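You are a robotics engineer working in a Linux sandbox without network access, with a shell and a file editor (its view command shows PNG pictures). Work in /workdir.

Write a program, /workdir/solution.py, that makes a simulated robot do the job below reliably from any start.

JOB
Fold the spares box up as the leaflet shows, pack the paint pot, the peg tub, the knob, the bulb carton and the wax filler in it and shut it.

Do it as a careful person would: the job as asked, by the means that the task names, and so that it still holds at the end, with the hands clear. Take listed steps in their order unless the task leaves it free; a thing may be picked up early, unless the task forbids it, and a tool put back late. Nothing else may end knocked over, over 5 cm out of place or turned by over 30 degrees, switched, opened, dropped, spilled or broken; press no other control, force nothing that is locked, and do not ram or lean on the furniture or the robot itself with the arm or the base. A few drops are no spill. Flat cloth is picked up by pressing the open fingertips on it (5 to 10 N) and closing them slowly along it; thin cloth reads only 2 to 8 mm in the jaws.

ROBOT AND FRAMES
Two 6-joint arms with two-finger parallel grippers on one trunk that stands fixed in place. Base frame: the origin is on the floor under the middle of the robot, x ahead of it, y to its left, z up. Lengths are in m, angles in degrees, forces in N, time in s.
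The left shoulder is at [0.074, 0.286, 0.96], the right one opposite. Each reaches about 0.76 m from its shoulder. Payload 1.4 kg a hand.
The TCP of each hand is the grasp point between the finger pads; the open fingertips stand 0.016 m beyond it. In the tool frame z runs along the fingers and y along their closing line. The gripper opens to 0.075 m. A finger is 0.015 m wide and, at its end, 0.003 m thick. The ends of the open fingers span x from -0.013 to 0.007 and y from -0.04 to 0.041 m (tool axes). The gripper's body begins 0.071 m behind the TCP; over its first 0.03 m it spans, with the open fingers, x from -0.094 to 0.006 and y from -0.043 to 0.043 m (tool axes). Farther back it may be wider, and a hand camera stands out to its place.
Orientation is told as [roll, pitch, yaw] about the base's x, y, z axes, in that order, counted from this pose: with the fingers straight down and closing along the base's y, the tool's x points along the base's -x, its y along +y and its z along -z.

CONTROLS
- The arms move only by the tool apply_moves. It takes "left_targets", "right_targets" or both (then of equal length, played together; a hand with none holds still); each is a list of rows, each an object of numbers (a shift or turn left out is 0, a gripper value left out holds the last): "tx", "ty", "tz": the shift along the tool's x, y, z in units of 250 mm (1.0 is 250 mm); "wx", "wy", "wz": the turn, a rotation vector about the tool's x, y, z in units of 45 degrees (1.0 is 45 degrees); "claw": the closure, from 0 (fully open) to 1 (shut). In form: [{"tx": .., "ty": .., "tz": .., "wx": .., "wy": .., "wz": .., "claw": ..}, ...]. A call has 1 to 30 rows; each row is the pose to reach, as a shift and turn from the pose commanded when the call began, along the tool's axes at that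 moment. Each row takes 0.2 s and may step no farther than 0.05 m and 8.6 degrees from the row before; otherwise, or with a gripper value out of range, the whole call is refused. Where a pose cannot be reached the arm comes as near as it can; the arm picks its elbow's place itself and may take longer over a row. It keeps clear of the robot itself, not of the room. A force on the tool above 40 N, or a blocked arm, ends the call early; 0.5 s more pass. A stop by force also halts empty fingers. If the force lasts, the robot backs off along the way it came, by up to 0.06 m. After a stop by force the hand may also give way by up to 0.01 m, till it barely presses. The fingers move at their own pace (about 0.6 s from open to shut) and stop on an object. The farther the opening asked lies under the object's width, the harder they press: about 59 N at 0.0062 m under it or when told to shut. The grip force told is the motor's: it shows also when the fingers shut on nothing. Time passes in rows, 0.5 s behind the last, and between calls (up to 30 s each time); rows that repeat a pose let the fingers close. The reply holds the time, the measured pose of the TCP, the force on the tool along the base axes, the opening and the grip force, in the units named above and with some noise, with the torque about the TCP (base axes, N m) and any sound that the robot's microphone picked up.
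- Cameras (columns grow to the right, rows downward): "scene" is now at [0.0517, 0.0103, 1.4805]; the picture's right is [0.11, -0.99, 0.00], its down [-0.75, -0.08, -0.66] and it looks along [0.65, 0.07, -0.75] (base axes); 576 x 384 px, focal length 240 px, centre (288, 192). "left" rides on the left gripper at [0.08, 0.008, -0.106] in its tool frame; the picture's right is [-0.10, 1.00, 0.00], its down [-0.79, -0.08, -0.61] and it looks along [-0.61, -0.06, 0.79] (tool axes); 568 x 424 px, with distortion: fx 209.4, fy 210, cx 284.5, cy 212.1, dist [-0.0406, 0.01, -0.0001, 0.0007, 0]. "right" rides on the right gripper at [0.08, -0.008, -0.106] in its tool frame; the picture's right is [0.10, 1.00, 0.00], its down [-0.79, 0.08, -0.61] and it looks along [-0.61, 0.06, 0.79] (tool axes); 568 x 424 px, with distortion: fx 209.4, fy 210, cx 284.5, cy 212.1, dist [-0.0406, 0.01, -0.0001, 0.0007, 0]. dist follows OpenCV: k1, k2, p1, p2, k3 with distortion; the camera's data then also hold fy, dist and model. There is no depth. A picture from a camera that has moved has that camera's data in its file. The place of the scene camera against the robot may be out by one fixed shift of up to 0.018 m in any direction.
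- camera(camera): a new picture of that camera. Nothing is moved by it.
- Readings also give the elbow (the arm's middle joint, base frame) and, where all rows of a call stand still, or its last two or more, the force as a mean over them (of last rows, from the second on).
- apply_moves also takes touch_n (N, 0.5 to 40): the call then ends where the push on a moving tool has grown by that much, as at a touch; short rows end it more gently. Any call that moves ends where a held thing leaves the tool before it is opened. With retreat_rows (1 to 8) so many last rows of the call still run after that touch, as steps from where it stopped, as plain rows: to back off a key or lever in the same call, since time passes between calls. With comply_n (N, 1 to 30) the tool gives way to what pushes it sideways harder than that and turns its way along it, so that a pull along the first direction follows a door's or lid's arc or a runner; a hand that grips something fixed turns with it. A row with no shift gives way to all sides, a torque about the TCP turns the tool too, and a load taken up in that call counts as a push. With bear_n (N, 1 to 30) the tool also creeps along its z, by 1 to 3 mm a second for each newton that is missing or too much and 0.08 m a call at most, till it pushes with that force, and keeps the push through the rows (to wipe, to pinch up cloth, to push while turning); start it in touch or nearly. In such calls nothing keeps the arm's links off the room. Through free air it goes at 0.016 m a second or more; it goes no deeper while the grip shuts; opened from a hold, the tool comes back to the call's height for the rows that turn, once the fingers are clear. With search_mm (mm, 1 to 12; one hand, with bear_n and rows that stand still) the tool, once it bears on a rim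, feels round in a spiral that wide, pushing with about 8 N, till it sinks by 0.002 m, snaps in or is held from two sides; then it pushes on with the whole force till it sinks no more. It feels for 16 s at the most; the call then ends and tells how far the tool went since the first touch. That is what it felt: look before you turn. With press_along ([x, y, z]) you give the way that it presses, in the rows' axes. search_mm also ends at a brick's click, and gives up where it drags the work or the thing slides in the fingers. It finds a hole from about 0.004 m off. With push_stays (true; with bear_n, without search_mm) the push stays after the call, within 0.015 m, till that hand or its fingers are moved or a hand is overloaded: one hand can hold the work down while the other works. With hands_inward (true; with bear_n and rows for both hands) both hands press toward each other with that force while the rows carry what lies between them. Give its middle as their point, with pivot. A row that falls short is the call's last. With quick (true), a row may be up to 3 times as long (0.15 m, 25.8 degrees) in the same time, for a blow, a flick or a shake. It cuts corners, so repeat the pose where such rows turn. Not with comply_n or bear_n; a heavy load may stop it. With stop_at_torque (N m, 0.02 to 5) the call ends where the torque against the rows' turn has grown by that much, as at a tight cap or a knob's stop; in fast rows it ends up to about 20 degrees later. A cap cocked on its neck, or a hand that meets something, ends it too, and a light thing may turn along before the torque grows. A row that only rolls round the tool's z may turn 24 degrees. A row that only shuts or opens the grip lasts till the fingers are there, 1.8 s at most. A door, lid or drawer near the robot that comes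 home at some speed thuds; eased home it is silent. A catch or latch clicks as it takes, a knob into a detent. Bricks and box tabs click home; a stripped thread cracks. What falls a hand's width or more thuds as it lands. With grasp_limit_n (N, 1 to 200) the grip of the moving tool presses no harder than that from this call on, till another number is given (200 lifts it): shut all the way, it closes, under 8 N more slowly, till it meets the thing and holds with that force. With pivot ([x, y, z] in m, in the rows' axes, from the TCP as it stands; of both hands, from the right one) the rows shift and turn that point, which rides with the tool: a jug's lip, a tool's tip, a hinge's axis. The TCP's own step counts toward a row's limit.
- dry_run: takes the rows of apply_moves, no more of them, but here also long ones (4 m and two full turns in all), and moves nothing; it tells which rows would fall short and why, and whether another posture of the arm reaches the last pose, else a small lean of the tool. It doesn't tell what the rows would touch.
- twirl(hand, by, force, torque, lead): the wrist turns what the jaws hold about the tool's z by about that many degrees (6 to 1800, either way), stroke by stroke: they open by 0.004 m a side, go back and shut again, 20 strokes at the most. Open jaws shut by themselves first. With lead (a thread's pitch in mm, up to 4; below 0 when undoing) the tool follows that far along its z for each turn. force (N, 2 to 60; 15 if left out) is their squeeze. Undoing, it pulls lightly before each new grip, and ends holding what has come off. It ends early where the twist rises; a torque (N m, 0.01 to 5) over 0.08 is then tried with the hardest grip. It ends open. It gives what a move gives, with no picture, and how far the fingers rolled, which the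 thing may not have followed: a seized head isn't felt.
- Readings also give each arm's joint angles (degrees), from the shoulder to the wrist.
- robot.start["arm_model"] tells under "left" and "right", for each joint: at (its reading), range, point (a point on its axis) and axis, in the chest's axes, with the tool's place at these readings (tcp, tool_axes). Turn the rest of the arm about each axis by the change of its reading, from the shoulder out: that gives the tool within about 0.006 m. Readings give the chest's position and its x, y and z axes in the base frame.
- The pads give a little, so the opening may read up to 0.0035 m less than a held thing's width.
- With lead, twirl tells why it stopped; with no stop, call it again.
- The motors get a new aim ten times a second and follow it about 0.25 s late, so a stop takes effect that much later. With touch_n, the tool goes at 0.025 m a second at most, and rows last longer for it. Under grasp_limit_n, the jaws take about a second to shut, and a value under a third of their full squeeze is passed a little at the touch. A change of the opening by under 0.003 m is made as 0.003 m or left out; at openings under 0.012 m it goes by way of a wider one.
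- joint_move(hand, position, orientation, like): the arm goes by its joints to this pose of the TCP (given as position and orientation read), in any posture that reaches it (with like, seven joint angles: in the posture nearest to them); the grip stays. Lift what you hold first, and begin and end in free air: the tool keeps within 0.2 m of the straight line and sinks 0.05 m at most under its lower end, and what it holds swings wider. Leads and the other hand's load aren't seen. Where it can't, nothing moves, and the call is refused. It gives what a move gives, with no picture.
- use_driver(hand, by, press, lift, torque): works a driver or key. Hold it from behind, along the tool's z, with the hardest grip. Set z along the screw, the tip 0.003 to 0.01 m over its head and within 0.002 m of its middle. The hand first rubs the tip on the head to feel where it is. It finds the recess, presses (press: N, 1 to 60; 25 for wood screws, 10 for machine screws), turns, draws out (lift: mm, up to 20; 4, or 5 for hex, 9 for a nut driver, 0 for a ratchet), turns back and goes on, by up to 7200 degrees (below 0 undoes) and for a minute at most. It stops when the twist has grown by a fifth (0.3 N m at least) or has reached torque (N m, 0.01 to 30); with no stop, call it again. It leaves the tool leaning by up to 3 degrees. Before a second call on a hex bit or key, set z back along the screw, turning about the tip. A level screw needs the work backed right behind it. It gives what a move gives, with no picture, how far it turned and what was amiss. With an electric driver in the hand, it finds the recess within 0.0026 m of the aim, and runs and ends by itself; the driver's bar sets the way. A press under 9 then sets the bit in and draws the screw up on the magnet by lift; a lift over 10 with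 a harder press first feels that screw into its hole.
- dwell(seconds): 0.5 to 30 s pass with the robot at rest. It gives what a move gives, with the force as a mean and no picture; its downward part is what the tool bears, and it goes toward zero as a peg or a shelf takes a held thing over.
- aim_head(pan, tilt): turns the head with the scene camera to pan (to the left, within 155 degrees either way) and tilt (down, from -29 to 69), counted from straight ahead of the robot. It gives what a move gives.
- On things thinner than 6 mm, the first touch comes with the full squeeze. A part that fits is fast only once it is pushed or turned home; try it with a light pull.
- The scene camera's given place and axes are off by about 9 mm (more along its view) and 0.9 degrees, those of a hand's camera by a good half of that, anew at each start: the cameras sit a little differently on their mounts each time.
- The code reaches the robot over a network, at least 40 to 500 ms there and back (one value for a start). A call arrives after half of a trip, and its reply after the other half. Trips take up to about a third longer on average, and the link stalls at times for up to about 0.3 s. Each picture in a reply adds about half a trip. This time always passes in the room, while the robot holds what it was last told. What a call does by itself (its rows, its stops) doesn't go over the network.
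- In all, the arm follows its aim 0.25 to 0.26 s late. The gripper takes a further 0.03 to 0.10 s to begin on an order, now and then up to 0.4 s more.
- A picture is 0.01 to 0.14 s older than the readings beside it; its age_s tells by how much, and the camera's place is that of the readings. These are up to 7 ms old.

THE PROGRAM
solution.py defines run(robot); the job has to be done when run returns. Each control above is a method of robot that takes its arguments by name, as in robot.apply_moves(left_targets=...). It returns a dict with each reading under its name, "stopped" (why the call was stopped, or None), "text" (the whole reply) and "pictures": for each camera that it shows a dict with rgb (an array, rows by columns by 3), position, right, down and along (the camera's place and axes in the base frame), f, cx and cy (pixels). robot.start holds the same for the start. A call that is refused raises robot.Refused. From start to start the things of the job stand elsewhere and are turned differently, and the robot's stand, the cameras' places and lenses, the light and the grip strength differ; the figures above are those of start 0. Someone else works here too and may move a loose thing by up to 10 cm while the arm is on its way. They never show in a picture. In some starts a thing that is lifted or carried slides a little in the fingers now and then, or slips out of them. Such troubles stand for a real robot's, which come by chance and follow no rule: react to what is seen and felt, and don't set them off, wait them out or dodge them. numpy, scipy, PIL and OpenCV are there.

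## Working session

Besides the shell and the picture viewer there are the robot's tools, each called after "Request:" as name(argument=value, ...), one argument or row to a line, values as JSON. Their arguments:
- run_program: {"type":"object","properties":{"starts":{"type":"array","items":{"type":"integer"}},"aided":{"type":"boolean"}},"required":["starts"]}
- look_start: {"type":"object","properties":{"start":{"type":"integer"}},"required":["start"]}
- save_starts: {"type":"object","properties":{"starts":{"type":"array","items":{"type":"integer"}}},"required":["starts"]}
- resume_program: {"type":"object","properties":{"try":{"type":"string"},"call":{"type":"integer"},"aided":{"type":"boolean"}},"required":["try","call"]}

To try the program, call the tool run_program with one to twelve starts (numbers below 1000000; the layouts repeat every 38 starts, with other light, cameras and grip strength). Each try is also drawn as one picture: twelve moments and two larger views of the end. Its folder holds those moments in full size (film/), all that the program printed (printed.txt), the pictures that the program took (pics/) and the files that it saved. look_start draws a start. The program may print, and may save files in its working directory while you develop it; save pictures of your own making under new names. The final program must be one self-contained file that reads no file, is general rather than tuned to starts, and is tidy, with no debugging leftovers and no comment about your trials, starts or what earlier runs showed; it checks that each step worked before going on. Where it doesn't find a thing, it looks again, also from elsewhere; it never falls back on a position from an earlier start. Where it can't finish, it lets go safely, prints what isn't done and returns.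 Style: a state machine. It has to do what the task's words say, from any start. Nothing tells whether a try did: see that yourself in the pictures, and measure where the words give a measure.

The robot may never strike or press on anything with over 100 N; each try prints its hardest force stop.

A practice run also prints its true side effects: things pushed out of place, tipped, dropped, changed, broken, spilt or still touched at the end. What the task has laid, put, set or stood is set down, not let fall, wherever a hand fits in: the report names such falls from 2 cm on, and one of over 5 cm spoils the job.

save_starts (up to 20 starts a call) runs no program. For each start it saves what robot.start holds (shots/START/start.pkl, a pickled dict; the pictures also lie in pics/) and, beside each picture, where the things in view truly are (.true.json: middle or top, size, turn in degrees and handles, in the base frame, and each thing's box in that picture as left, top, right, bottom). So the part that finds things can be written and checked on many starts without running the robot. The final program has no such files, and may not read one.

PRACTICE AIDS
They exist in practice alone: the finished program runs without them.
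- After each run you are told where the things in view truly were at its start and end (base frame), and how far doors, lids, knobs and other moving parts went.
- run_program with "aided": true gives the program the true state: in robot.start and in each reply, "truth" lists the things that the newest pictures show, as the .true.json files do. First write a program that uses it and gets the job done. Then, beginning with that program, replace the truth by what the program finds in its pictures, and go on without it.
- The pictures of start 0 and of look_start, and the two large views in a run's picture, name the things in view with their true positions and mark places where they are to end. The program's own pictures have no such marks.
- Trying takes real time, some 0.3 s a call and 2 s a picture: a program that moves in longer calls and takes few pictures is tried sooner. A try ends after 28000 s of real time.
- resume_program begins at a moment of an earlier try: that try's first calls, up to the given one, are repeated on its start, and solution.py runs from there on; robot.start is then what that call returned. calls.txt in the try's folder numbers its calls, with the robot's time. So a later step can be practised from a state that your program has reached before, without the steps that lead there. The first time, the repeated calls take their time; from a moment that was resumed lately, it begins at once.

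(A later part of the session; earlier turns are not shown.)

```bash
cd /workdir; cat src/6_folds.py
```

```text
# ---------------------------------------------------------------------------------------------
# The folds. Each is written in the box frame; `do` is a Rehearsal or the Performer.
#
# A fresh crease is stiff and springs flat again unless it is bent past about 30 degrees. After
# that it is soft, and comes back to about two thirds of the fold: so all folds go well past square.
# ---------------------------------------------------------------------------------------------

SET_TIME = 7  # seconds for which a fold is held
ONE_CARD, DOUBLE_WALL = (0.001, 0.006), (0.005, 0.013)  # what the jaws read on them

# The flaps that are folded by gripping and twisting: the way up, and a frame on the crease.
FLAPS = {'left side': (LEFT, shift(0, SIDE_Y, CARD / 2)),
         'right side': (RIGHT, shift(0, -SIDE_Y, CARD / 2)),
         'left lid wing': (LEFT, shift(0.21, WING_Y, CARD / 2)),
         'right lid wing': (RIGHT, shift(0.21, -WING_Y, CARD / 2)),
         'lid flap': (LEFT, shift(FLAP_X, 0, CARD / 2) @ turn(Z, -90))}


def flap_grip(name, angle, pitch):
    """Fingers on both faces of a flap that stands at this angle."""
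    side, crease = FLAPS[name]
    return crease @ turn(X, side * angle) @ shift(y=side * 0.019) @ leaning(side, 90, pitch)


def wall_grip(side, angle, pitch):
    return flap_grip(f'{SIDE_NAME[side]} side', angle, pitch)


def front_grip(side, lean, along=0.035):
    """Fingers on both faces of the finished front wall."""
    return shift(-0.0735, side * along, 0.022) @ leaning(side, lean, 0, -90 * side)


def wall_holds(box):
    """Grips on the walls that stand, each with what the jaws should read."""
    holds = [(wall_grip(side, box.angles[f'{name} side'], pitch), ONE_CARD) for pitch in (15, 0, 30, -20)
             for side, name in SIDE_NAME.items() if box.angles[f'{name} side'] > 60]
    if box.angles['inner wall'] > 75:
        holds += [(front_grip(side, lean, 0.0), DOUBLE_WALL) for lean in (0, 20, -20) for side in SIDE_NAME]
    return holds


def nosed_up(angle):
    """The box tipped on its front edge, so that the lid leaves the table."""
    return turn(Y, -angle, (-0.078, 0, 0))


def take(do, side, pose, gap, reads):
    """Come down over a wall, check on the way that the box still lies there, and grip it."""
    do.reach(side, backed(pose, 0.055), gap)
    do.look(side)
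    do.move(side, [pose], gap)
    do.grip(side, reads)


def take_side_wall(do, side, pitch):
    take(do, side, wall_grip(side, do.angle(f'{SIDE_NAME[side]} side'), pitch), 0.04, ONE_CARD)


def let_go(do, side, pose, gap=0.025):
    do.jaws(side, gap)
    do.move(side, [backed(pose, 0.055)])
    do.leave(side)


def pin_pose(side, y, pitch):
    return shift(0, y, CARD) @ leaning(side, 20, pitch)


def pin(do, side, pose, force):
    """Hold the card down with closed fingers."""
    do.reach(side, backed(pose, 0.06), 0.0)
    do.look(side)
    do.move(side, [raised(pose, 0.01)])
    do.press(side, pose, force)
    return pose


def unpin(do, side, pose):
    do.move(side, [pose], step=0.008)
    do.move(side, [backed(pose, 0.07)])


def start_side_by_edge(do, side, pitch):
    """Pin one side and lift the blank by its other edge, till that side's crease has given."""
    def on_edge(angle, push):
        (cos, sin), (half_cos, _) = cos_sin(angle), cos_sin(angle / 2)
        tip = shift(0, side * (SIDE_Y - 0.26 * cos + push * half_cos), (0.26 - push / 2) * sin)
        return tip @ turn(Y, -0.6 * angle - pitch) @ leaning(-side, 8) @ shift(y=side * FULL_GAP / 2)

    beside = on_edge(0, -0.018)
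    do.reach(-side, raised(beside, 0.06), FULL_GAP)
    pinned = pin(do, side, pin_pose(side, side * 0.124, pitch), 18)
    do.move(-side, [raised(beside, 0.012)])
    floor = do.table_offset(-side, beside)
    path = [(0, 0.0), (0, 0.035)] + [(angle, 0.035 + angle * 2e-4) for angle in span(8, 46)]
    do.move(-side, [raised(on_edge(*at), floor - 0.001) for at in path], step=0.008)
    do.wait(2)
    path = [(angle, 0.03) for angle in span(38, 8)] + [(3, 0.025), (2, -0.015)]
    do.move(-side, [raised(on_edge(*at), floor) for at in path], step=0.012)
    do.move(-side, [raised(beside, 0.06)])
    unpin(do, side, pinned)


def start_side_by_wall(do, side, pitch):
    """Pin one side and lift the blank by the opposite wall, till that side's crease has given."""
    def lifted(angle):
        return turn(X, -side * angle, (0, side * SIDE_Y, CARD / 2)) @ wall_grip(-side, 85 - 0.7 * angle, pitch)

    take_side_wall(do, -side, pitch)
    pinned = pin(do, side, pin_pose(side, side * 0.124, pitch), 17)
    do.move(-side, [lifted(angle) for angle in span(0, 60)])
    do.wait(2)
    do.move(-side, [lifted(angle) for angle in span(60, 0)])
    let_go(do, -side, lifted(0))
    unpin(do, side, pinned)


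def scoop_pose(name, pitch, gap, out, height):
    """Open jaws aslant before a flap, the lower fingertip so far out from the crease."""
    side, crease = FLAPS[name]
    pose = crease @ shift(0, side * out, height - CARD / 2) @ leaning(side, 57, pitch)
    return pose @ shift(y=np.sign(pose[2, 1]) * gap / 2)


def twist_up(do, side, name, pitch, top):
    """Fold a gripped flap right over, which presses the rest of the box on the table."""
    do.move(side, [flap_grip(name, angle, pitch) for angle in span(45, top)])
    do.wait(SET_TIME)
    do.move(side, [flap_grip(name, angle, pitch) for angle in span(top, 88)])
    do.expect({name: 0.69 * top - 15})
    do.jaws(side, 0.025)
    do.move(side, [raised(flap_grip(name, 88, pitch), 0.055)])


def fold_side(do, side, pitch, helper_pitch):
    name = f'{SIDE_NAME[side]} side'
    if do.angle(f'{SIDE_NAME[-side]} side') > 50:
        start_side_by_wall(do, side, helper_pitch)
    else:
        start_side_by_edge(do, side, helper_pitch)
    do.expect({name: max(9, do.angle(name))})
    do.reach(side, scoop_pose(name, pitch, 0.03, 0.062, 0.05), 0.03)
    pinned = pin(do, -side, pin_pose(-side, 0.0, helper_pitch), 12)
    do.look(side)
    do.move(side, [scoop_pose(name, pitch, 0.03, 0.06, 0.014)])
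    floor = do.table_offset(side, scoop_pose(name, pitch, 0.03, 0.06, 0.003)) + 0.003
    path = ((0.058, 0.001), (0.042, 0.002), (0.031, 0.005), (0.023, 0.022), (0.015, 0.04), (0.006, 0.02))
    do.move(side, [scoop_pose(name, pitch, 0.03, out, floor + height) for out, height in path], step=0.008)
    do.move(side, [flap_grip(name, 45, pitch)])
    do.grip(side, ONE_CARD)
    unpin(do, -side, pinned)
    do.leave(-side)
    twist_up(do, side, name, pitch, 137)


def fold_ear(do, side, end, askew, pitch, helper_pitch):
    """Twist an ear in while the other hand holds the opposite wall. The jaws start askew to it."""
    name, wall = f'{SIDE_NAME[side]} {end} ear', f'{SIDE_NAME[side]} side'
    way = -1 if end == 'front' else 1

    def grip(wall_angle, angle, jaw_angle):
        panel = Box(np.eye(4), {wall: wall_angle, name: angle}).frame(name)
        askew_by = turn(Y, -way * (jaw_angle - angle))
        return (panel @ shift(way * (EAR_X + 0.022), side * 0.13, CARD / 2) @ askew_by
                @ turn(X, -90 * side) @ turn(Z, 90 - 90 * way) @ leaning(side, 0, pitch))

    take_side_wall(do, -side, helper_pitch)
    first = do.angle(name)
    jaws = max(askew, first)
    do.reach(side, backed(grip(do.angle(wall), first, jaws), 0.05), 0.07)
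    do.look(side)
    do.move(side, [grip(do.angle(wall), first, jaws)])
    do.move(side, [grip(77, first + (jaws - first) / 3, jaws)], 0.0)
    do.grip(side, ONE_CARD)
    do.move(side, [grip(76, angle, angle) for angle in span(jaws, 140)])
    do.wait(SET_TIME)
    do.move(side, [grip(76, angle, angle) for angle in span(140, 85)])
    do.expect({name: 80})
    let_go(do, side, grip(76, 85, 85))
    let_go(do, -side, wall_grip(-side, do.angle(f'{SIDE_NAME[-side]} side'), helper_pitch))


def raise_front_wall(do, side, slide, pitch):
    """Stand the box on its nose: the table then folds the front wall up."""
    def tipped(angle):
        nose = shift(slide * angle / 85, 0, -0.004 * min(1, angle / 10))
        wall = upright + (89 - upright) * min(1, angle / 20)
        return nose @ turn(Y, -angle, (-WALL_X, 0, CARD / 2)) @ shift(x=0.01) @ wall_grip(side, wall, pitch)

    upright = do.angle(f'{SIDE_NAME[side]} side')
    take(do, side, tipped(0), 0.04, ONE_CARD)
    do.move(side, [tipped(angle) for angle in span(0, 85)])
    do.wait(SET_TIME)
    do.move(side, [tipped(angle) for angle in span(85, 0)])
    do.expect({'front wall': 40})
    let_go(do, side, tipped(0))


def roll_front_wall(do, side, lean, helper_pitch):
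    """Push the front flap up and over the ears with the back of a finger, then pinch it home."""
    def inner_tip(x, z, gap):
        pose = shift(x, side * 0.03, z) @ leaning(side, lean, 0, -90 * side)
        return pose @ shift(y=-np.sign(pose[0, 1]) * gap / 2)

    def behind_edge(angle):
        cos, sin = cos_sin(angle)
        return -WALL_X - 0.1 * cos - 0.004, 0.1 * sin - 0.013

    take_side_wall(do, -side, helper_pitch)
    do.move(-side, [wall_grip(-side, 90, helper_pitch)])
    first = min(do.angle('front wall'), 60)
    x, z = behind_edge(first)
    do.reach(side, inner_tip(x - 0.018, z + 0.05, 0), 0.0)
    path = [(x - 0.018, z)] + [behind_edge(angle) for angle in span(first, 90, 12)]
    path += [(-0.0735 + 0.036 * sin, 0.05 + 0.036 * cos) for cos, sin in map(cos_sin, (0, 20))]
    do.move(side, [inner_tip(*at, 0) for at in path], step=0.012)
    do.move(side, [inner_tip(-0.0735 + 0.036 * sin, 0.05 + 0.036 * cos, 0.05)
                   for cos, sin in map(cos_sin, (45, 70, 90))], 0.05, step=0.012)
    do.expect({'front wall': 90, 'wall top': 70, 'inner wall': 30})
    let_go(do, -side, wall_grip(-side, 90, helper_pitch))
    for x, z, gap in ((-0.043, 0.03, 0.05), (-0.05, 0.025, 0.04), (-0.052, 0.01, 0.036),
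                      (-0.056, -0.003, 0.029), (-0.06, -0.008, 0.022), (-0.062, 0.017, 0.02)):
        do.move(side, [inner_tip(x, z, gap)], gap, step=0.012)
    click_inner_wall(do, side, lean)


def click_inner_wall(do, side, lean):
    """Pinch the double wall, and let the pads creep down it: they drag the tabs into their slots."""
    low = raised(front_grip(side, lean, 0.03), -0.007)
    do.jaws(side, 0.0)
    for squeeze in (15, 12, 20, 20):
        do.jaws(side, 0.028)
        do.sink(side, low)
        if do.pinch(side, 0.0088):
            do.jaws(side, 0.0, squeeze)
            for force in span(squeeze, 1.65 * squeeze, 3.5):
                do.press(side, low, force)
                if do.heard('click') or do.tip(side)[2] < 0.005:
                    break
            do.move(side, [low], step=0.008)
        if do.heard('click'):
            break
    else:
        raise Setback('the tabs did not click home')
    do.expect({'front wall': 90, 'wall top': 80, 'inner wall': 100}
              | {f'{name} {part}': 89 for name in SIDE_NAME.values() for part in ('side', 'front ear')})
    let_go(do, side, low, 0.03)


def fold_lid_flap(do, name, pitch, lean, along):
    """One hand tips the box, so that the other gets a finger under a flap of the lid."""
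    side = FLAPS[name][0]
    hold = front_grip(-side, lean, along)
    do.reach(side, scoop_pose(name, pitch, 0.06, 0.07, 0.05), 0.06)
    take(do, -side, hold, 0.035, DOUBLE_WALL)
    do.look(side)
    do.move(-side, [nosed_up(7) @ hold])
    do.move(side, [scoop_pose(name, pitch, 0.06, 0.07, 0.016)])
    floor = do.table_offset(side, scoop_pose(name, pitch, 0.06, 0.07, 0.003)) + 0.003
    do.move(side, [scoop_pose(name, pitch, 0.06, 0.018, floor + 0.002)], step=0.01)
    do.move(-side, [hold])
    do.move(side, [scoop_pose(name, pitch, 0.03, out, floor + 0.02) for out in (0.014, 0.006)], 0.03, step=0.008)
    do.move(side, [flap_grip(name, 45, pitch)])
    do.grip(side, ONE_CARD)
    let_go(do, -side, hold, 0.03)
    twist_up(do, side, name, pitch, 120 if name == 'lid flap' else 148)


def behind_lid(side, angle, x, pitch, y=0.075, off=0.003):
    """Closed fingers from one side at the lid's outer face, when it has been raised by an angle."""
    lid = Box(np.eye(4), {'back wall': min(angle, 90), 'lid': max(angle - 90, 0)}).frame('lid')
    tip = carry(lid, np.array([[x, side * y, -off]]))[0]
    return shift(*tip) @ leaning(side, 48, pitch - min(angle, 110) / 5)


def raise_back_wall(do, side, pitch, lean, along):
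    """Tip the box, put closed fingers under the lid close to the back wall, and lever it up."""
    def rod(angle, **place):
        return behind_lid(side, angle, 0.165, pitch, **place)

    hold = front_grip(-side, lean, along)
    do.reach(side, raised(rod(0, y=0.15), 0.07), 0.0)
    take(do, -side, hold, 0.035, DOUBLE_WALL)
    do.look(side)
    do.move(-side, [nosed_up(9) @ hold])
    do.move(side, [rod(0, y=0.15, off=-0.007), rod(0, y=0.085, off=-0.007)], step=0.012)
    do.move(-side, [raised(hold, -0.012)])
    do.lever(side, [rod(angle) for angle in span(6, 87, 2)], 0.015, 12)
    do.wait(SET_TIME)
    do.move(side, [rod(angle, off=0.01) for angle in span(80, 40, 20)] + [rod(35, y=0.17, off=0.02)])
    do.expect({'back wall': 42, 'lid': 2})
    let_go(do, -side, hold, 0.03)


def astride(side, point, gap, lean, pitch=20):
    """Jaws that close along the box's x, with the front fingertip at a point."""
    pose = shift(*point) @ leaning(side, lean, pitch, -90 * side)
    return pose @ shift(y=np.sign(pose[0, 1]) * gap / 2)


def push_lid(do, side, pitch, last):
    """Push the lid from behind till it has been raised by this angle. Returns the hand's pose."""
    def rod(angle, off=0.003):
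        x, y = (np.interp(angle, (70, 115), ends) for ends in ((0.22, 0.225), (0.075, 0.035)))
        return behind_lid(side, angle, x, pitch, y, off)

    first = do.angle('back wall') + do.angle('lid')
    do.move(side, [rod(first, 0.035)])
    do.lever(side, [rod(angle) for angle in span(first - 8, last, 2)], 0.02, 8)
    return rod


def shut_lid(do, side, pitch, lean):
    """Crease the lid while the other hand holds the box, bring it over, and tuck its flap in."""
    def beside_lid():
        return behind_lid(side, do.angle('back wall') + do.angle('lid'), 0.22, pitch, 0.15, 0.035)

    if do.angle('lid') < 10:
        hold = front_grip(-side, 40, 0.06)
        do.reach(side, beside_lid(), 0.0)
        take(do, -side, hold, 0.035, DOUBLE_WALL)
        do.look(side)
        rod = push_lid(do, side, pitch, 127)
        do.wait(3)
        do.move(side, [rod(angle, 0.012) for angle in span(120, 60, 12)])
        do.expect({'back wall': 48, 'lid': 15})
        do.move(side, [beside_lid()])
        do.move(-side, [hold])
        let_go(do, -side, hold, 0.03)
    do.reach(side, beside_lid(), 0.0)
    stop = astride(-side, (-0.081, side * 0.03, 0.02), 0, lean, 40)
    do.reach(-side, shift(-0.02, 0, 0.04) @ stop, 0.0)
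    do.look(-side)
    do.move(-side, [shift(-0.01) @ stop, stop], step=0.01)
    rod = push_lid(do, side, pitch, 153)
    do.expect({'back wall': 89, 'lid': 64})
    tuck_flap(do, side, lean, stop, rod(153, 0.04))


def tuck_flap(do, side, lean, stop, clear):
    """One finger keeps the lid down and the other bends the flap in behind the front wall, while
    the other hand backs the box up. The flap's spring then holds the lid shut."""
    def jaws_at(x, z, gap=0.038):
        return astride(-side, (x, -side * 0.01, z), gap, lean)

    backing = astride(side, (0.089, side * 0.01, 0.025), 0, 25, 0)
    do.move(-side, [shift(-0.035) @ stop, jaws_at(-0.125, 0.14), jaws_at(-0.075, 0.145)], 0.038)
    do.look(-side)
    do.move(-side, [jaws_at(-0.072, 0.115), jaws_at(-0.073, 0.088)], step=0.01)
    do.move(side, [clear, shift(0.025, 0, 0.07) @ backing, shift(0.02) @ backing])
    do.move(side, [backing], step=0.008)
    do.steer(-side, [jaws_at(*at) for at in ((-0.065, 0.085), (-0.057, 0.081), (-0.057, 0.071),
                                             (-0.058, 0.061), (-0.059, 0.053))])
    do.move(-side, [jaws_at(-0.075, 0.055), jaws_at(-0.09, 0.052)], step=0.008)
    do.press(-side, jaws_at(-0.09, 0.037), 5)
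    do.wait(SET_TIME)
    do.expect({'back wall': 90, 'lid': 90, 'lid flap': 90, 'left lid wing': 88, 'right lid wing': 88})
    do.move(side, [shift(0.02) @ backing, shift(0.025, 0, 0.07) @ backing])
    do.move(-side, [jaws_at(-0.09, 0.04), jaws_at(-0.095, 0.11)], step=0.01)
```

```bash
cd /workdir; cat src/5_plan.py src/7_performer.py
```

```text
# ---------------------------------------------------------------------------------------------
# Planning: where the box has to lie for a step, and how the arms get to their poses
# ---------------------------------------------------------------------------------------------

AMPLE, ENOUGH, SCANT = 0.028, 0.012, 0.002  # room to spare
PLACES = np.array(list(itertools.product(np.arange(0.27, 0.53, 0.0125), np.arange(-0.16, 0.27, 0.015),
                                         np.arange(-42, 103, 6.0))))


def leaning(side, lean=0.0, pitch=0.0, yaw=0.0):
    """A hand that leans out to one side, its fingers pitched forward, turned about their line."""
    return turn(X, -side * lean) @ turn(Y, -pitch) @ turn(Z, yaw) @ DOWN


def parked_pose(side):
    """Out of the scene camera's view of the table."""
    return shift(0.275, 0.455 * side, 0.315) @ turn(Z, 35 * side) @ leaning(side, pitch=35)


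def watching_pose(side):
    """Out of the way, with the hand's camera on the place where the box is worked on."""
    return shift(0.36, 0.03 + 0.27 * side, 0.27) @ turn(Z, -60 * side) @ leaning(side, pitch=25)


def distance_between(places, place):
    change = places - place
    return np.hypot(change[..., 0], change[..., 1]) + 0.003 * abs(change[..., 2])


class Rehearsal:
    """Takes the place of a Performer to note the poses that a step needs, in the box frame."""

    def __init__(self, box):
        self.box = box.changed(pose=np.eye(4))
        self.shapes = [self.box]
        self.hands = {}
        self.moments = []

    def angle(self, name):
        return self.box.angles[name]

    def expect(self, angles):
        self.box = self.box.changed(angles)

    def move(self, side, poses, gap=None, step=None):
        self.moments += [(side, pose, self.hands.get(-side)) for pose in (poses[:-1:3] + poses[-1:])]
        self.hands[side] = poses[-1]

    def reach(self, side, pose, gap):
        self.move(side, [pose])

    def leave(self, side):
        self.hands.pop(side, None)

    def tip(self, side):
        return self.hands[side][:3, 3]

    def table_offset(self, side, pose):
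        return 0.0

    def jaws(self, side, gap, force=None):
        return gap

    def heard(self, sound):
        return True

    def pinch(self, side, gap):
        return True

    def lever(self, side, path, stride, most):
        self.move(side, path[::4] + path[-1:])

    def steer(self, side, path):
        self.move(side, path)

    def press(self, side, pose, force=None):
        self.move(side, [pose])

    def _pass(self, *arguments, **options):
        """What happens without a change of pose needs no rehearsal."""

    look = wait = grip = _pass
    sink = press


class Planner:
    def __init__(self, rig, room):
        self.arms, self.camera_seats, self.room = rig.arms, rig.camera_seats, room

    def box_room(self, box, poses):
        """How much room the box has, folded as it is, at each of these poses."""
        points = carry(poses, box.changed(pose=np.eye(4)).edges()[0][::4])
        floor = carry(poses, BLANK.corners[0])
        on_table = np.minimum(Room.read(self.room.on_table, points).min(-1) + 0.075,
                              Room.read(self.room.on_table, floor).min(-1) + 0.015)
        return np.minimum(on_table, self.room.clearance(points, np.zeros(points.shape[-2])))

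    def arm_room(self, side, poses, other_poses, hand=hand_balls(0.05)):
        """How much room an arm has at each of these poses, beside the other arm at its own."""
        joints, room = self.arms[side].reach(poses)
        balls = self.arms[side].balls(joints)
        other_balls = self.arms[-side].balls(self.arms[-side].reach(other_poses)[0])
        return np.min([room, trunk_clearance(*balls) - 0.004, ball_clearance(*balls, *other_balls),
                       self.room.clearance(carry(poses, hand[:, :3]), hand[:, 3])], 0)

    def step_room(self, moments, poses, room, least):
        """The least room during a step, for the box at each pose; exact only above `least`."""
        room = np.minimum(room, AMPLE)
        for thorough in (False, True):
            for side, hand, other in moments:
                alive = np.flatnonzero(room > least)
                if not len(alive):
                    return room
                if thorough:
                    beside = watching_pose(-side) if other is None else poses[alive] @ other
                    found = self.arm_room(side, poses[alive] @ hand, beside)
                else:
                    found = self.arms[side].reach(poses[alive] @ hand)[1]
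                room[alive] = np.minimum(room[alive], found)
        return room

    def choose(self, step, styles, box, places):
        """The best of these places and styles for a step: its room, the place and the style."""
        poses = placed(*places.T)
        free = self.box_room(box, poses)
        effort = 0.012 * distance_between(places, place_of(box.pose))
        best = (-0.02, -0.02, places[0], None)
        for ranks in sorted(itertools.product(*(range(len(ways)) for ways in styles.values())), key=sum):
            style = {name: ways[rank] for (name, ways), rank in zip(styles.items(), ranks)}
            rehearsal = Rehearsal(box)
            step(rehearsal, **style)
            cost = effort + 0.0012 * sum(ranks)
            room = self.step_room(rehearsal.moments, poses, free, best[0] + cost)
            k = (room - cost).argmax()
            if room[k] - cost[k] > best[0]:
                best = (room[k] - cost[k], room[k], places[k], style)
        return best[1:]

    def calibration_views(self, side, blank, count=8):
        """Hand poses, as unlike as may be, from which the hand's camera sees most of the blank."""
        arm = self.arms[side]
        x, y, z, lean, pitch, yaw = np.random.default_rng(0).uniform(
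            [0.25, -0.15, 0.09, -50, -10, -100], [0.52, 0.28, 0.22, 50, 45, 100], (6000, 6)).T
        poses = np.concatenate([[raised(watching_pose(side), 0.0), shift(0.36, 0.15 * side, 0.28) @ leaning(side, pitch=25)],
                                shift(x, y, z) @ leaning(side, lean, pitch, yaw)])
        marks = carry(blank.pose, np.array(list(itertools.product((-0.17, -0.07, 0.07, 0.26), (-0.12, 0.12), [0]))))
        right, down, along = np.moveaxis(carry(inv(poses @ self.camera_seats[side]), marks), -1, 0)
        seen = ((abs(right) < 1.25 * along) & (abs(down) < 0.95 * along)).sum(-1)
        good = ((seen >= 7) & (self.arm_room(side, poses, parked_pose(-side)) > 0.035)
                & (carry(poses, HAND_BALLS[:, :3])[..., 2].min(-1) > 0.11))
        good[:2] = True
        poses = poses[good]
        joints, chosen = arm.reach(poses)[0], [1, 0]
        apart = norm((joints[:, None] - joints) * [1.5, 1.5, 1.5, 1, 1, 0.7], axis=-1)
        while len(chosen) < count:
            chosen.append(apart[chosen].min(0).argmax())
        tour = [chosen.pop(0)]
        while chosen:
            tour.append(chosen.pop(apart[tour[-1], chosen].argmin()))
        return poses[tour]

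    @staticmethod
    def places_for(box):
        """The places that the box can be slid to: it takes a standing wall to turn it."""
        if wall_holds(box):
            return PLACES
        return PLACES[PLACES[:, 2] == 0] + [0, 0, place_of(box.pose)[2]]

    def slide_path(self, box, goal):
        """Places that lead the box to the goal without touching anything on the table."""
        start, vias = place_of(box.pose), self.places_for(box)
        needed = min(ENOUGH, self.box_room(box, placed(*np.array([start, goal]).T)).min()) - 0.004
        vias = vias[self.box_room(box, placed(*vias.T)) > needed]
        vias = vias[np.argsort(distance_between(vias, start) + distance_between(vias, goal))]
        for via in [(start + goal) / 2, *vias[::1 + len(vias) // 1500]]:
            path = np.vstack([np.linspace(start, via, 9)[:-1], np.linspace(via, goal, 9)])
            if self.box_room(box, placed(*path.T)).min() > needed:
                return path
        raise Setback('there is no free way to slide the box')

    def slide_hold(self, box, path):
        """The hand and its hold that lead the box farthest along a path, and that part of the path."""
        holds = wall_holds(box) or [(shift(x, y, CARD) @ leaning(LEFT, 0, pitch), None) for x, y, pitch in
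                                    itertools.product((0.02, 0.07), (0.0, -0.05, 0.05), (10, 25))]
        local, hand, options = box.changed(pose=np.eye(4)), hand_balls(0.04)[-len(HAND_BALLS):], []
        for side, (rank, (hold, reads)) in itertools.product((LEFT, RIGHT), enumerate(holds)):
            if local.clearance(carry(hold, hand[:, :3]), hand[:, 3]) > 0.012:
                poses = placed(*path.T) @ hold
                room = self.arm_room(side, np.stack([poses, backed(poses, 0.06)]), watching_pose(-side))
                room = np.minimum.accumulate(room.min(0))
                count = int((room > SCANT).sum())
                options.append((count, min(room[count - 1], AMPLE) - 1e-4 * rank, side, hold, reads))
        count, _, side, hold, reads = max(options, key=lambda option: option[:2])
        if count < 3:
            raise Setback('no hand can slide the box')
        return side, hold, reads, path[:count]

    def route(self, side, start, goal, other_joints, box, load=np.zeros((0, 4))):
        """Joint angles that lead an arm from start to goal, clear of everything."""
        arm = self.arms[side]
        other = self.arms[-side].balls(other_joints)
        hand = np.vstack([hand_balls(FULL_GAP), load])

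        def room(joints):
            balls = arm.balls(joints)
            middles = carry(arm.true_pose(joints), hand[:, :3])
            return np.min([trunk_clearance(*balls), ball_clearance(*balls, *other),
                           self.room.clearance(middles, hand[:, 3]), box.clearance(middles, hand[:, 3]),
                           (middles[..., 2] - hand[:, 3]).min(-1)], 0)

        def via(pose):
            return np.clip(arm.reach(pose)[0], JOINT_RANGE[0] + 4, JOINT_RANGE[1] - 4)

        ends = [[[]] + [[via(shift(x, 0, z) @ arm.true_pose(end))]
                        for x, z in ((0, 0.05), (0, 0.11), (0.04, 0.17))] for end in (start, goal)]
        middles = [[], [via(raised(watching_pose(side), 0.04))]]
        routes = [first + middle + last + [goal]
                  for first, middle, last in itertools.product(ends[0], middles, ends[1])]
        routes.sort(key=lambda route: abs(np.diff([start] + route, axis=0))[:, :5].sum())
        at_ends, rated = room(np.array([start, goal])), []
        for route in routes:
            joints = np.vstack([np.linspace(a, b, 14) for a, b in zip([start] + route, route)])
            places = arm.links(joints)[-1][:, :3, 3]
            from_ends = norm(places - places[[0, -1], None], axis=-1)
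            wanted = np.minimum((at_ends[:, None] - 0.003 + 0.1 * from_ends).min(0), 0.025)
            rated.append((room(joints) - wanted).min())
            if rated[-1] >= 0:
                break
        return routes[int(np.argmax(rated))]


# ---------------------------------------------------------------------------------------------
# Carrying the steps out
# ---------------------------------------------------------------------------------------------

OWN_CAMERA, OTHER_CAMERA = (0.0007, 0.002), (0.003, 0.006)  # slack of a camera's shift and turn


class Performer:
    """Carries steps out with the rig, and keeps track of the box."""

    def __init__(self, rig, planner, box):
        self.rig, self.planner, self.box = rig, planner, box

    def angle(self, name):
        return self.box.angles[name]

    def expect(self, angles):
        self.box = self.box.changed(angles)

    def move(self, side, poses, gap=None, step=0.02):
        self.rig.move(side, self.box.pose @ np.array(poses), gap, step)

    def travel(self, side, pose, gap=None, **load):
        """Take a hand through free air to a pose in the work frame."""
        rig, arm = self.rig, self.rig.arms[side]
        if arm.reach(pose)[1] < -0.004:
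            raise Setback(f'the {arm.name} hand cannot reach')
        rig.swing(side, self.planner.route(side, rig.joints(side), arm.joints_for(pose),
                                           rig.joints(-side), self.box, **load), gap)

    def reach(self, side, pose, gap):
        self.travel(side, self.box.pose @ pose, gap)

    def leave(self, side):
        if norm(vector_from(inv(self.rig.pose(side)) @ watching_pose(side))) > 0.06:
            self.travel(side, watching_pose(side), FULL_GAP)

    def tip(self, side):
        return (inv(self.box.pose) @ self.rig.pose(side))[:3, 3]

    def table_offset(self, side, pose):
        """Press lightly on the table, and tell how much higher than in this pose the hand stays."""
        self.press(side, raised(pose, -0.003), 2)
        return np.clip(self.tip(side)[2] - pose[2, 3], -0.002, 0.008)

    def wait(self, seconds):
        self.rig.wait(seconds)

    def jaws(self, side, gap, force=200):
        return self.rig.jaws(side, gap, force)

    def heard(self, sound):
        """Whether there was such a sound since the hands last came clear."""
        return sound in self.rig.sounds

    def grip(self, side, reads):
        gap = self.rig.jaws(side, 0.0)
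        if not reads[0] < gap < reads[1]:
            raise Setback(f'the jaws read {gap * 1000:.0f} mm where they should hold the card')

    def push(self, side, poses, forces, step=0.01):
        """Move through poses against what resists with these forces."""
        forces = np.array(forces) @ self.box.pose[:3, :3].T
        self.rig.move(side, self.rig.arms[side].pushing(self.box.pose @ np.array(poses), forces), step=step)

    def press(self, side, pose, force):
        self.push(side, [pose], [-force * Z], 0.005)

    def lever(self, side, path, stride, most):
        """Follow a path against a crease, with no more than so many newtons. The arms are soft:
        the hand is led on from where it has got to, and the box gives with the hand that holds it."""
        path = np.array(path)
        points = path[:, :3, 3]
        lengths = np.r_[0, np.cumsum(norm(np.diff(points, axis=0), axis=1))]
        tangents = unit(np.gradient(points, axis=0))
        rest, held_at = self.box.pose, self.rig.pose(-side)[:2, 3]
        force, last = 0.0, -stride
        while force <= most:
            self.box = self.box.changed(pose=shift(*self.rig.pose(-side)[:2, 3] - held_at) @ rest)
            at = norm(points - self.tip(side), axis=1).argmin()
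            if lengths[at] > lengths[-1] - stride / 4:
                return
            gain, last = (lengths[at] - last) / stride, max(last, lengths[at])
            force = max(0.0, force + np.interp(gain, (0.2, 0.9, 2), (1, 0, -1.5)))
            ahead = min(np.searchsorted(lengths, lengths[at] + stride), len(path) - 1)
            self.push(side, [path[ahead]], [force * tangents[(at + ahead) // 2]], 0.015)
        if lengths[at] < lengths[-1] - stride:
            raise Setback('the card does not give way')

    def steer(self, side, path):
        """Bring the fingertips to each pose in turn, against springy card, by aiming beyond it.
        The box gives with the other hand."""
        rest, held_at, lead = self.box.pose, self.rig.pose(-side)[:2, 3], np.zeros(3)
        for pose in path:
            for _ in range(4):
                self.move(side, [shift(*lead) @ pose], step=0.008)
                self.box = self.box.changed(pose=shift(*self.rig.pose(-side)[:2, 3] - held_at) @ rest)
                miss = pose[:3, 3] - self.tip(side)
                lead = np.clip(lead + 0.8 * miss, -0.012, [0.03, 0.012, 0.012])
                if norm(miss) < 0.002:
                    break

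    def sink(self, side, pose):
        """Lower the hand against friction, no harder than it takes to get to the pose."""
        for force in range(0, 12, 2):
            self.press(side, pose, force)
            if self.tip(side)[2] < pose[2, 3] + 0.001:
                break
        self.move(side, [pose])

    def pinch(self, side, gap):
        """Squeeze and ease off, over and over, till the jaws come this close. Tells if they did."""
        for _ in range(12):
            if self.jaws(side, 0.0) < gap and self.rig.grip_force(side) > 42:
                return True
            self.jaws(side, self.rig.gap(side) + 0.004)
        return False

    def track(self, pictures, slacks, place_slack, crease_slack, reaches):
        """Fit the box to pictures. Returns the cameras' poses and how well the edges agree."""
        creases = [crease_slack if self.angle(name) > 3 else crease_slack / 5 for name in BLANK.names[1:]]
        self.box, poses, _ = fit_box(self.box, pictures, np.r_[place_slack, creases], slacks, reaches)
        found, expected = agreement(self.box, pictures, poses).sum(1)
        return poses, found / max(expected, 1)

    def look(self, side):
        """Find the box again as this hand sees it, just before the hand goes for it."""
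        before = place_of(self.box.pose)
        pictures = [self.rig.picture(side), self.rig.picture()]
        agreed = self.track(pictures, (OWN_CAMERA, OTHER_CAMERA), (0.006, 0.006, 2), 5,
                            (0.012, 0.008, 0.005, 0.003, 0.003))[1]
        if agreed < 0.55 or distance_between(place_of(self.box.pose), before) > 0.03:
            raise Setback('the box is not where it was')

    def inspect(self, doubtful=()):
        """With both hands clear, find the box and how far these creases are folded."""
        for side in (LEFT, RIGHT):
            self.leave(side)
        self.rig.sounds = ''
        pictures = [self.rig.picture(side) for side in (None, LEFT, RIGHT)]
        slacks = [OTHER_CAMERA] * 3
        self.track(pictures, slacks, (0.02, 0.02, 6), 8, (0.03, 0.02, 0.012, 0.006, 0.003))
        return pictures

    def slide(self, goal):
        """Slide the box towards a place, as far as one hand can: by a wall, if one stands."""
        side, hold, reads, path = self.planner.slide_hold(self.box, self.planner.slide_path(self.box, goal))
        if reads:
            take(self, side, hold, 0.04, reads)
        else:
            pin(self, side, hold, 3)
        path += (place_of(self.box.pose) - path[0]) * np.linspace(1, 0, len(path))[:, None]
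        drag = 1.5 * unit((path[-1] - path[0]) * [1, 1, 0]) - 3 * Z
        aim = self.rig.arms[side].pushing(placed(*path.T) @ hold, drag * (not reads))
        self.rig.move(side, aim, step=0.015)
        self.box = self.box.changed(pose=placed(*path[-1]))
        if reads:
            let_go(self, side, hold)
        else:
            unpin(self, side, hold)
```

```bash
cd /workdir; cat src/9_job.py src/4_rig.py
```

```text
# ---------------------------------------------------------------------------------------------
# The job as a state machine: each state is a method that returns the next one
# ---------------------------------------------------------------------------------------------

# The leaflet's steps in their order; the folds within one step are free. For each fold: the angles
# that show it done, its moves, and the styles in which these can be made, the best first.
Fold = collections.namedtuple('Fold', 'least step styles')
LEAFLET = [
    {f'{name} side': Fold({f'{name} side': 62}, partial(fold_side, side=side),
                          dict(pitch=(20, 30, 10, 0), helper_pitch=(15, 0, 30)))
     for side, name in SIDE_NAME.items()},
    {f'{name} {end} ear': Fold({f'{name} {end} ear': 60}, partial(fold_ear, side=side, end=end),
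                               dict(askew=(45,), pitch=(0, 10, -10, 20, -20), helper_pitch=(20,)))
     for side, name in SIDE_NAME.items() for end in ('front', 'back')},
    {'front wall': Fold({'front wall': 25}, raise_front_wall,
                        dict(side=(LEFT, RIGHT), slide=(0.09, 0.05, 0.12), pitch=(-15,)))},
    {'inner wall': Fold({'front wall': 80, 'wall top': 60, 'inner wall': 75}, roll_front_wall,
                        dict(side=(RIGHT, LEFT), lean=(0, 10), helper_pitch=(0, -15, 15)))},
    {name: Fold({name: 55 if name == 'lid flap' else 75}, partial(fold_lid_flap, name=name),
                dict(pitch=(30, 38, 20), lean=(0, 20), along=(0.035,)))
     for name in ('lid flap', 'left lid wing', 'right lid wing')},
    {'back wall': Fold({'back wall': 25}, raise_back_wall,
                       dict(side=(LEFT, RIGHT), pitch=(20, 30), lean=(0, 20), along=(0.04,)))},
    {'packing': Fold({}, reach_into_box, dict(side=(RIGHT, LEFT), pitch=(10, 25), heading=(0, 45)))},
    {'lid': Fold({'back wall': 82, 'lid': 82}, shut_lid,
                 dict(side=(LEFT, RIGHT), pitch=(25, 35, 15), lean=(10, 20, 0)))}]
FOLDS = {name: fold for step in LEAFLET for name, fold in step.items()}
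MOST_TRIES, MOST_SETBACKS = 4, 25


class Job:
    def __init__(self, robot):
        self.rig = Rig(robot)
        self.room = self.planner = self.do = self.packer = self.task = self.style = self.to_fold = None
        self.tries = collections.Counter()

    def run(self, state):
        while state:
            try:
                state = state()
            except Setback as setback:
                print(f'Setback: {setback}.')
                self.tries['setbacks'] += 1
                state = self.recover if self.tries['setbacks'] < MOST_SETBACKS else self.give_up

    def survey(self):
        """Clear the view, and find the blank, the table's edges and what else stands there."""
        rig = self.rig
        for side, arm in rig.arms.items():
            x, y, _ = rig.pose(side)[:3, 3]
            lifted = (shift(max(x, 0.3), y, 0.3) @ turn(Z, np.degrees(np.arctan2(y - arm.foot[1], 0.25)))
                      @ leaning(side, pitch=30))
            rig.swing(side, [arm.joints_for(pose) for pose in (lifted, parked_pose(side))], FULL_GAP)
        rig.reading = rig.robot.aim_head(**HEAD)
        rig.scene_error, rig.colours = np.eye(4), {}
        picture = rig.picture()
        blank, poses, _ = fit_box(search_blank(picture), [picture], np.r_[0.02, 0.02, 4, FIXED_CREASES],
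                                  [(0.012, 0.015)], (0.02, 0.02, 0.01, 0.006, 0.003, 0.003))
        found, expected = agreement(blank, [picture], poses).sum(1)
        if found < max(60, 0.7 * expected):
            raise Setback('the flat blank is not to be seen')
        rig.scene_error, picture.pose = inv(picture.pose) @ poses[0], poses[0]
        rig.colours[None] = picture.card_colours(blank)
        self.room = Room(picture, blank)
        self.planner = Planner(rig, self.room)
        self.do = Performer(rig, self.planner, blank)
        self.packer = Packer(self.do)
        for name in SPARES:
            self.packer.find(name, [picture], 0.2)
        return self.calibrate

    def calibrate(self):
        """Let each hand see the blank from all sides, to learn where the hands truly are."""
        rig, blank, sightings, fingertips = self.rig, self.do.box, [], {}
        for side in rig.arms:
            pictures = []
            for pose in self.planner.calibration_views(side, blank):
                self.do.travel(side, pose, FULL_GAP)
                pictures.append(rig.picture(side))
                sighting = sight_blank(pictures[-1], blank)
                if sighting:
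                    sightings.append((side, pictures[-1], *sighting))
                    if sum(seen[0] == side for seen in sightings) == 1:
                        calibrate(rig, sightings, fingertips)
            self.do.travel(side, parked_pose(side))
            colours = [picture.colours for by, picture, *_ in sightings if by == side]
            if len(colours) < 5:
                raise Setback('the blank was not seen often enough')
            fingertips[side], rig.colours[side] = fingertip_pixels(pictures), np.median(colours, 0)
        picture = rig.picture()
        found, expected = agreement(blank, [picture], [picture.pose]).sum(1)
        if found < 0.7 * expected:
            raise Setback('the blank was moved')
        calibrate(rig, sightings, fingertips)
        self.task = 'left side'
        return self.inspect

    def inspect(self):
        """See how far the job has got, and take up the first thing that is not done."""
        scene = self.do.inspect(FOLDS[self.task].least if self.task in FOLDS else ())[0]
        if self.do.angle('lid') < 45:
            for name in SPARES:
                self.packer.find(name, [scene], 0.14)
        for step in LEAFLET:
            self.to_fold = [name for name in step if self.is_due(name)]
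            if self.to_fold:
                return self.position
        return None

    def is_due(self, task):
        if task == 'packing':
            return len(self.packer.packed) < len(SPARES)
        return any(self.do.angle(crease) < least for crease, least in FOLDS[task].least.items())

    def best_fold(self, places):
        """Of the folds that are due, the first with ample room, or else the one with the most."""
        plans = []
        for name in self.to_fold:
            plans.append((*self.planner.choose(FOLDS[name].step, FOLDS[name].styles, self.do.box, places), name))
            if plans[-1][0] > AMPLE - 0.008:
                break
        return max(plans, key=lambda plan: plan[0])

    def position(self):
        """Slide the box to where both arms can do one of the folds that are due."""
        room, _, self.style, self.task = self.best_fold(place_of(self.do.box.pose)[None])
        if room < ENOUGH:
            best, place, _, task = self.best_fold(self.planner.places_for(self.do.box))
            if best > room + 0.005 and self.tries[task, 'slide'] < 5:
                self.tries[task, 'slide'] += 1
                self.do.slide(place)
                self.do.inspect()
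                return self.position
        return self.pack if self.task == 'packing' else self.fold

    def fold(self):
        self.tries[self.task] += 1
        if self.style is None or self.tries[self.task] > MOST_TRIES:
            return self.give_up
        FOLDS[self.task].step(self.do, **self.style)
        return self.inspect

    def pack(self):
        if len(self.packer.packed | self.room.spares) < len(SPARES):
            return self.seek
        name, plan = next_transfer(self.planner, self.do.box, self.packer.packed, self.style['side'])
        self.tries[name] += 1
        if self.tries[name] > 3 * MOST_TRIES:
            return self.give_up
        try:
            self.packer.transfer(name, plan)
        except Lost:
            del self.room.spares[name]
        return self.inspect

    def seek(self):
        """Look all over the table for what is missing: with the head, then with each hand."""
        def all_found(picture):
            missing = SPARES.keys() - self.packer.packed - self.room.spares.keys()
            return all([self.packer.find(name, [picture]) for name in missing])

        rig = self.rig
        for side in rig.arms:
            self.do.travel(side, parked_pose(side), FULL_GAP)
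        for pan in (-30, 30, 0):
            rig.reading = rig.robot.aim_head(**HEAD | dict(pan=pan))
            found = all_found(rig.picture())
        for side, bearing in itertools.product((RIGHT, LEFT), (20, 45, 0, 70)):
            if not found:
                view = turn(Z, -side * bearing, rig.arms[side].foot) @ shift(0.5, 0.3 * side, 0.24)
                self.do.travel(side, view @ leaning(side, pitch=20))
                found = all_found(rig.picture(side))
                self.do.travel(side, parked_pose(side))
        return self.inspect if found else self.give_up

    def recover(self):
        """Let go of everything and draw back."""
        for side in self.rig.arms:
            self.rig.resync(side)
            if self.rig.pose(side)[2, 3] < 0.12:
                self.rig.jaws(side, max(self.rig.gap(side), 0.025))
                self.rig.move(side, [raised(backed(self.rig.pose(side), 0.03), 0.05)])
        return self.inspect if self.task else self.survey

    def give_up(self):
        print(f'Not done: {self.task}.')


def run(robot):
    job = Job(robot)
    job.run(job.survey)
# ---------------------------------------------------------------------------------------------
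# The robot: moves and pictures in the work frame
# ---------------------------------------------------------------------------------------------

ROW_TURN = 7.5
HEAD = dict(pan=0, tilt=62)
OPEN_TIPS = np.array([[0.005, -0.0395, -0.001], [0.005, 0.0395, -0.001]])


def told_pose(data):
    """The pose that a picture's own data give for its camera."""
    pose = shift(*np.subtract(data['position'], TABLE_GUESS * Z))
    axes = np.array([data['right'], data['down'], data['along']]).T
    pose[:3, :3] = Rotation.from_matrix(axes).as_matrix()
    return pose


def between(start, end, fraction):
    change = vector_from(inv(start) @ end)
    return start @ pose_from(change * fraction)


def rows_needed(start, end, step):
    change = vector_from(inv(start) @ end)
    return max(1, int(np.ceil(max(norm(change[:3]) / step, np.degrees(norm(change[3:])) / ROW_TURN))))


class Rig:
    """Moves the hands to where they should truly be, and takes pictures with true poses."""

    def __init__(self, robot):
        self.robot = robot
        self.reading = robot.start
        self.arms = {side: Arm(side) for side in (LEFT, RIGHT)}
        self.commanded = {side: self.read_pose(side) for side in self.arms}
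        self.camera_seats = {side: inv(self.read_pose(side)) @ told_pose(robot.start['pictures'][arm.name])
                             for side, arm in self.arms.items()}
        self.scene_error = np.eye(4)
        self.colours = {}
        self.sounds = ''

    def read_pose(self, side):
        name = self.arms[side].name
        attitude = np.eye(4)
        attitude[:3, :3] = Rotation.from_euler('xyz', self.reading[f'{name}_orientation'], True).as_matrix()
        place = np.subtract(self.reading[f'{name}_position'], TABLE_GUESS * Z)
        return shift(*place) @ attitude @ DOWN @ TIP_FROM_TCP

    def joints(self, side):
        return self.arms[side].solve(self.read_pose(side))[0]

    def pose(self, side):
        return self.arms[side].true_pose(self.joints(side))

    def aim(self, side):
        """Where the hand has been told to be; it lies beyond whatever the hand presses on."""
        arm = self.arms[side]
        return arm.true_pose(arm.solve(self.commanded[side])[0])

    def gap(self, side):
        return self.reading[f'{self.arms[side].name}_finger_gap']

    def grip_force(self, side):
        return self.reading[f'{self.arms[side].name}_grip_force']

    def resync(self, side, share=1.0):
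        """Take the measured pose for the commanded one, where that is no longer known."""
        self.commanded[side] = between(self.commanded[side], self.read_pose(side), share)

    def send(self, side, poses, gap=None, **options):
        """Play poses, given as readings, as rows. Returns why they were stopped, if they were."""
        for first in range(0, len(poses), 30):
            origin = inv(self.commanded[side] @ inv(TIP_FROM_TCP))
            rows = []
            for pose in poses[first:first + 30]:
                change = vector_from(origin @ pose @ inv(TIP_FROM_TCP)) / np.repeat([0.25, np.pi / 4], 3)
                rows.append(dict(zip(('tx', 'ty', 'tz', 'wx', 'wy', 'wz'), change.tolist())))
                if gap is not None:
                    rows[-1]['claw'] = float(np.clip(1 - gap / FULL_GAP, 0, 1))
            try:
                self.reading = self.robot.apply_moves(**{f'{self.arms[side].name}_targets': rows}, **options)
            except self.robot.Refused as refusal:
                raise Setback(f'a move was refused: {refusal}') from None
            self.commanded[side] = poses[first:first + 30][-1]
            self.sounds += self.reading['text'].partition('heard:')[2].partition('\n')[0]
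            stopped = self.reading['stopped'] or ('out of reach' in self.reading['text'] and 'out of reach')
            if stopped:
                self.resync(side)
                return stopped
        return None

    def move(self, side, poses, gap=None, step=0.02, **options):
        """Move the fingertips through these poses along straight lines."""
        arm, dense, last = self.arms[side], [], self.aim(side)
        for pose in poses:
            count = rows_needed(last, pose, step)
            dense += [between(last, pose, (k + 1) / count) for k in range(count)]
            last = pose
        dense = np.array(dense)
        if arm.reach(dense)[1].min() < -0.004:
            raise Setback(f'the {arm.name} hand cannot reach')
        stopped = self.send(side, arm.links(arm.joints_for(dense))[-1], gap, **options)
        if stopped and not ('held thing' in stopped and gap is not None):
            raise Setback(f'the {arm.name} hand was stopped: {stopped}')
        if stopped:  # the robot takes card that yields between moving jaws for a lost load
            self.move(side, poses[-1:], gap, step, **options)

    def swing(self, side, route, gap=None):
        """Move through a list of joint angles, evenly in the joints."""
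        arm, dense = self.arms[side], []
        for start, end in zip([arm.solve(self.commanded[side])[0]] + route[:-1], route):
            fine = arm.links(np.linspace(start, end, 11))[-1]
            changes = np.array([vector_from(change) for change in inv(fine[:-1]) @ fine[1:]])
            count = 10 * max(norm(changes[:, :3], axis=1).max() / 0.04,
                             np.degrees(norm(changes[:, 3:], axis=1).max()) / ROW_TURN)
            dense += list(np.linspace(start, end, int(count) + 2)[1:])
        stopped = self.send(side, arm.links(np.array(dense + dense[-1:]))[-1], gap)
        if stopped:
            raise Setback(f'the {arm.name} arm was stopped: {stopped}')
        self.resync(side, 0.3)

    def jaws(self, side, gap, force=200):
        self.send(side, [self.commanded[side]], gap, grasp_limit_n=force)
        return self.gap(side)

    def wait(self, seconds):
        self.reading = self.robot.dwell(seconds=seconds)

    def camera_pose(self, side, joints):
        arm = self.arms[side]
        return arm.true_pose(joints) @ self.camera_seats[side] @ arm.mount

    def picture(self, side=None):
        """A picture from a hand's camera, or from the scene camera."""
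        name = self.arms[side].name if side else 'scene'
        data = self.robot.camera(camera=name)['pictures'][name]
        if side:
            joints = self.arms[side].solve(told_pose(data) @ inv(self.camera_seats[side]))[0]
            picture = Picture(data, self.camera_pose(side, joints), joints)
            for way in (1, -1):
                finger = (FINGER_HULL + Y * self.gap(side) / 2) * [1, way, 1]
                picture.fingers |= picture.silhouette(carry(self.arms[side].true_pose(joints), finger))
        else:
            picture = Picture(data, told_pose(data) @ self.scene_error)
        return picture.set_colours(self.colours[side]) if side in self.colours else picture


# ---------------------------------------------------------------------------------------------
# Calibration: the flat blank serves as the target
# ---------------------------------------------------------------------------------------------

FIXED_CREASES = [1e-3] * (len(BLANK.names) - 1)


def sight_blank(picture, blank):
    """The camera's pose as the flat blank shows it, and a weight matrix for it; or None."""
    told = picture.pose
    for x, y in itertools.product((0, 0.035, -0.035), repeat=2):
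        picture.pose = shift(x, y) @ told
        picture.set_colours(picture.card_colours(blank))
        _, poses, information = fit_box(blank, [picture], np.r_[1e-6, 1e-6, 1e-4, FIXED_CREASES],
                                        [(0.03, 0.08)], (0.04, 0.04, 0.03, 0.02, 0.01, 0.005, 0.003, 0.003))
        found, expected = agreement(blank, [picture], poses).sum(1)
        if found > max(70, 0.8 * expected):
            spread = inv(information[-6:, -6:]) + np.diag(np.repeat([0.0006, 0.002], 3) ** 2)
            return poses[0], np.linalg.cholesky(inv(spread)).T
    picture.pose = told
    return None


def fingertip_pixels(pictures):
    """Where a hand's open fingertips show: they alone stay dark in all of its pictures."""
    brightness = np.percentile([picture.rgb.mean(2) for picture in pictures], 80, axis=0)
    column, row = np.int32(pictures[0].centre) - [0, 62]
    tips = []
    for left in (column - 95, column):
        patch = cv2.resize(brightness[row:row + 100, left:left + 95].astype(np.float32), None,
                           fx=4, fy=4, interpolation=cv2.INTER_CUBIC)
        dark = patch < (np.percentile(patch[-120:], 10) + np.median(patch[:200])) / 2
        rows, columns = np.nonzero(largest_part(dark))
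        end = rows < rows.min() + 10
        tips.append([left + (columns[end].mean() + 0.5) / 4 - 0.5, row + rows.min() / 4 - 0.5])
    return np.array(tips)


def calibrate(rig, sightings, fingertips):
    """Set the arms' errors from sightings (side, picture, pose, weights) and fingertip pixels."""
    def misfit(x):
        stand = pose_from(np.r_[x[:3] * 0.02, 0, 0, x[3] * 0.02])
        misfits = [x]
        for (side, arm), errors in zip(rig.arms.items(), x[4:].reshape(2, -1)):
            arm.set_errors(ERROR_MEAN + ERROR_SPREAD * errors, stand)
            own = [sighting[1:] for sighting in sightings if sighting[0] == side]
            if not own:
                continue
            pictures, seen, weights = zip(*own)
            seen, told = np.array(seen), rig.camera_pose(side, np.array([p.joints for p in pictures]))
            turns = Rotation.from_matrix(seen[:, :3, :3] @ inv(told[:, :3, :3])).as_rotvec()
            misfits.append(np.einsum('nij,nj->ni', weights, np.c_[(seen - told)[:, :3, 3], turns]).ravel())
            if side in fingertips:
                pixels = pictures[0].project(OPEN_TIPS, rig.camera_seats[side] @ arm.mount)
                misfits.append((pixels - fingertips[side]).ravel() / 0.7)
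        return np.concatenate(misfits)

    best = least_squares(misfit, np.zeros(4 + 2 * len(ERROR_MEAN)), loss='soft_l1', f_scale=3,
                         ftol=1e-4).x
    return misfit(best)[len(best):]
```

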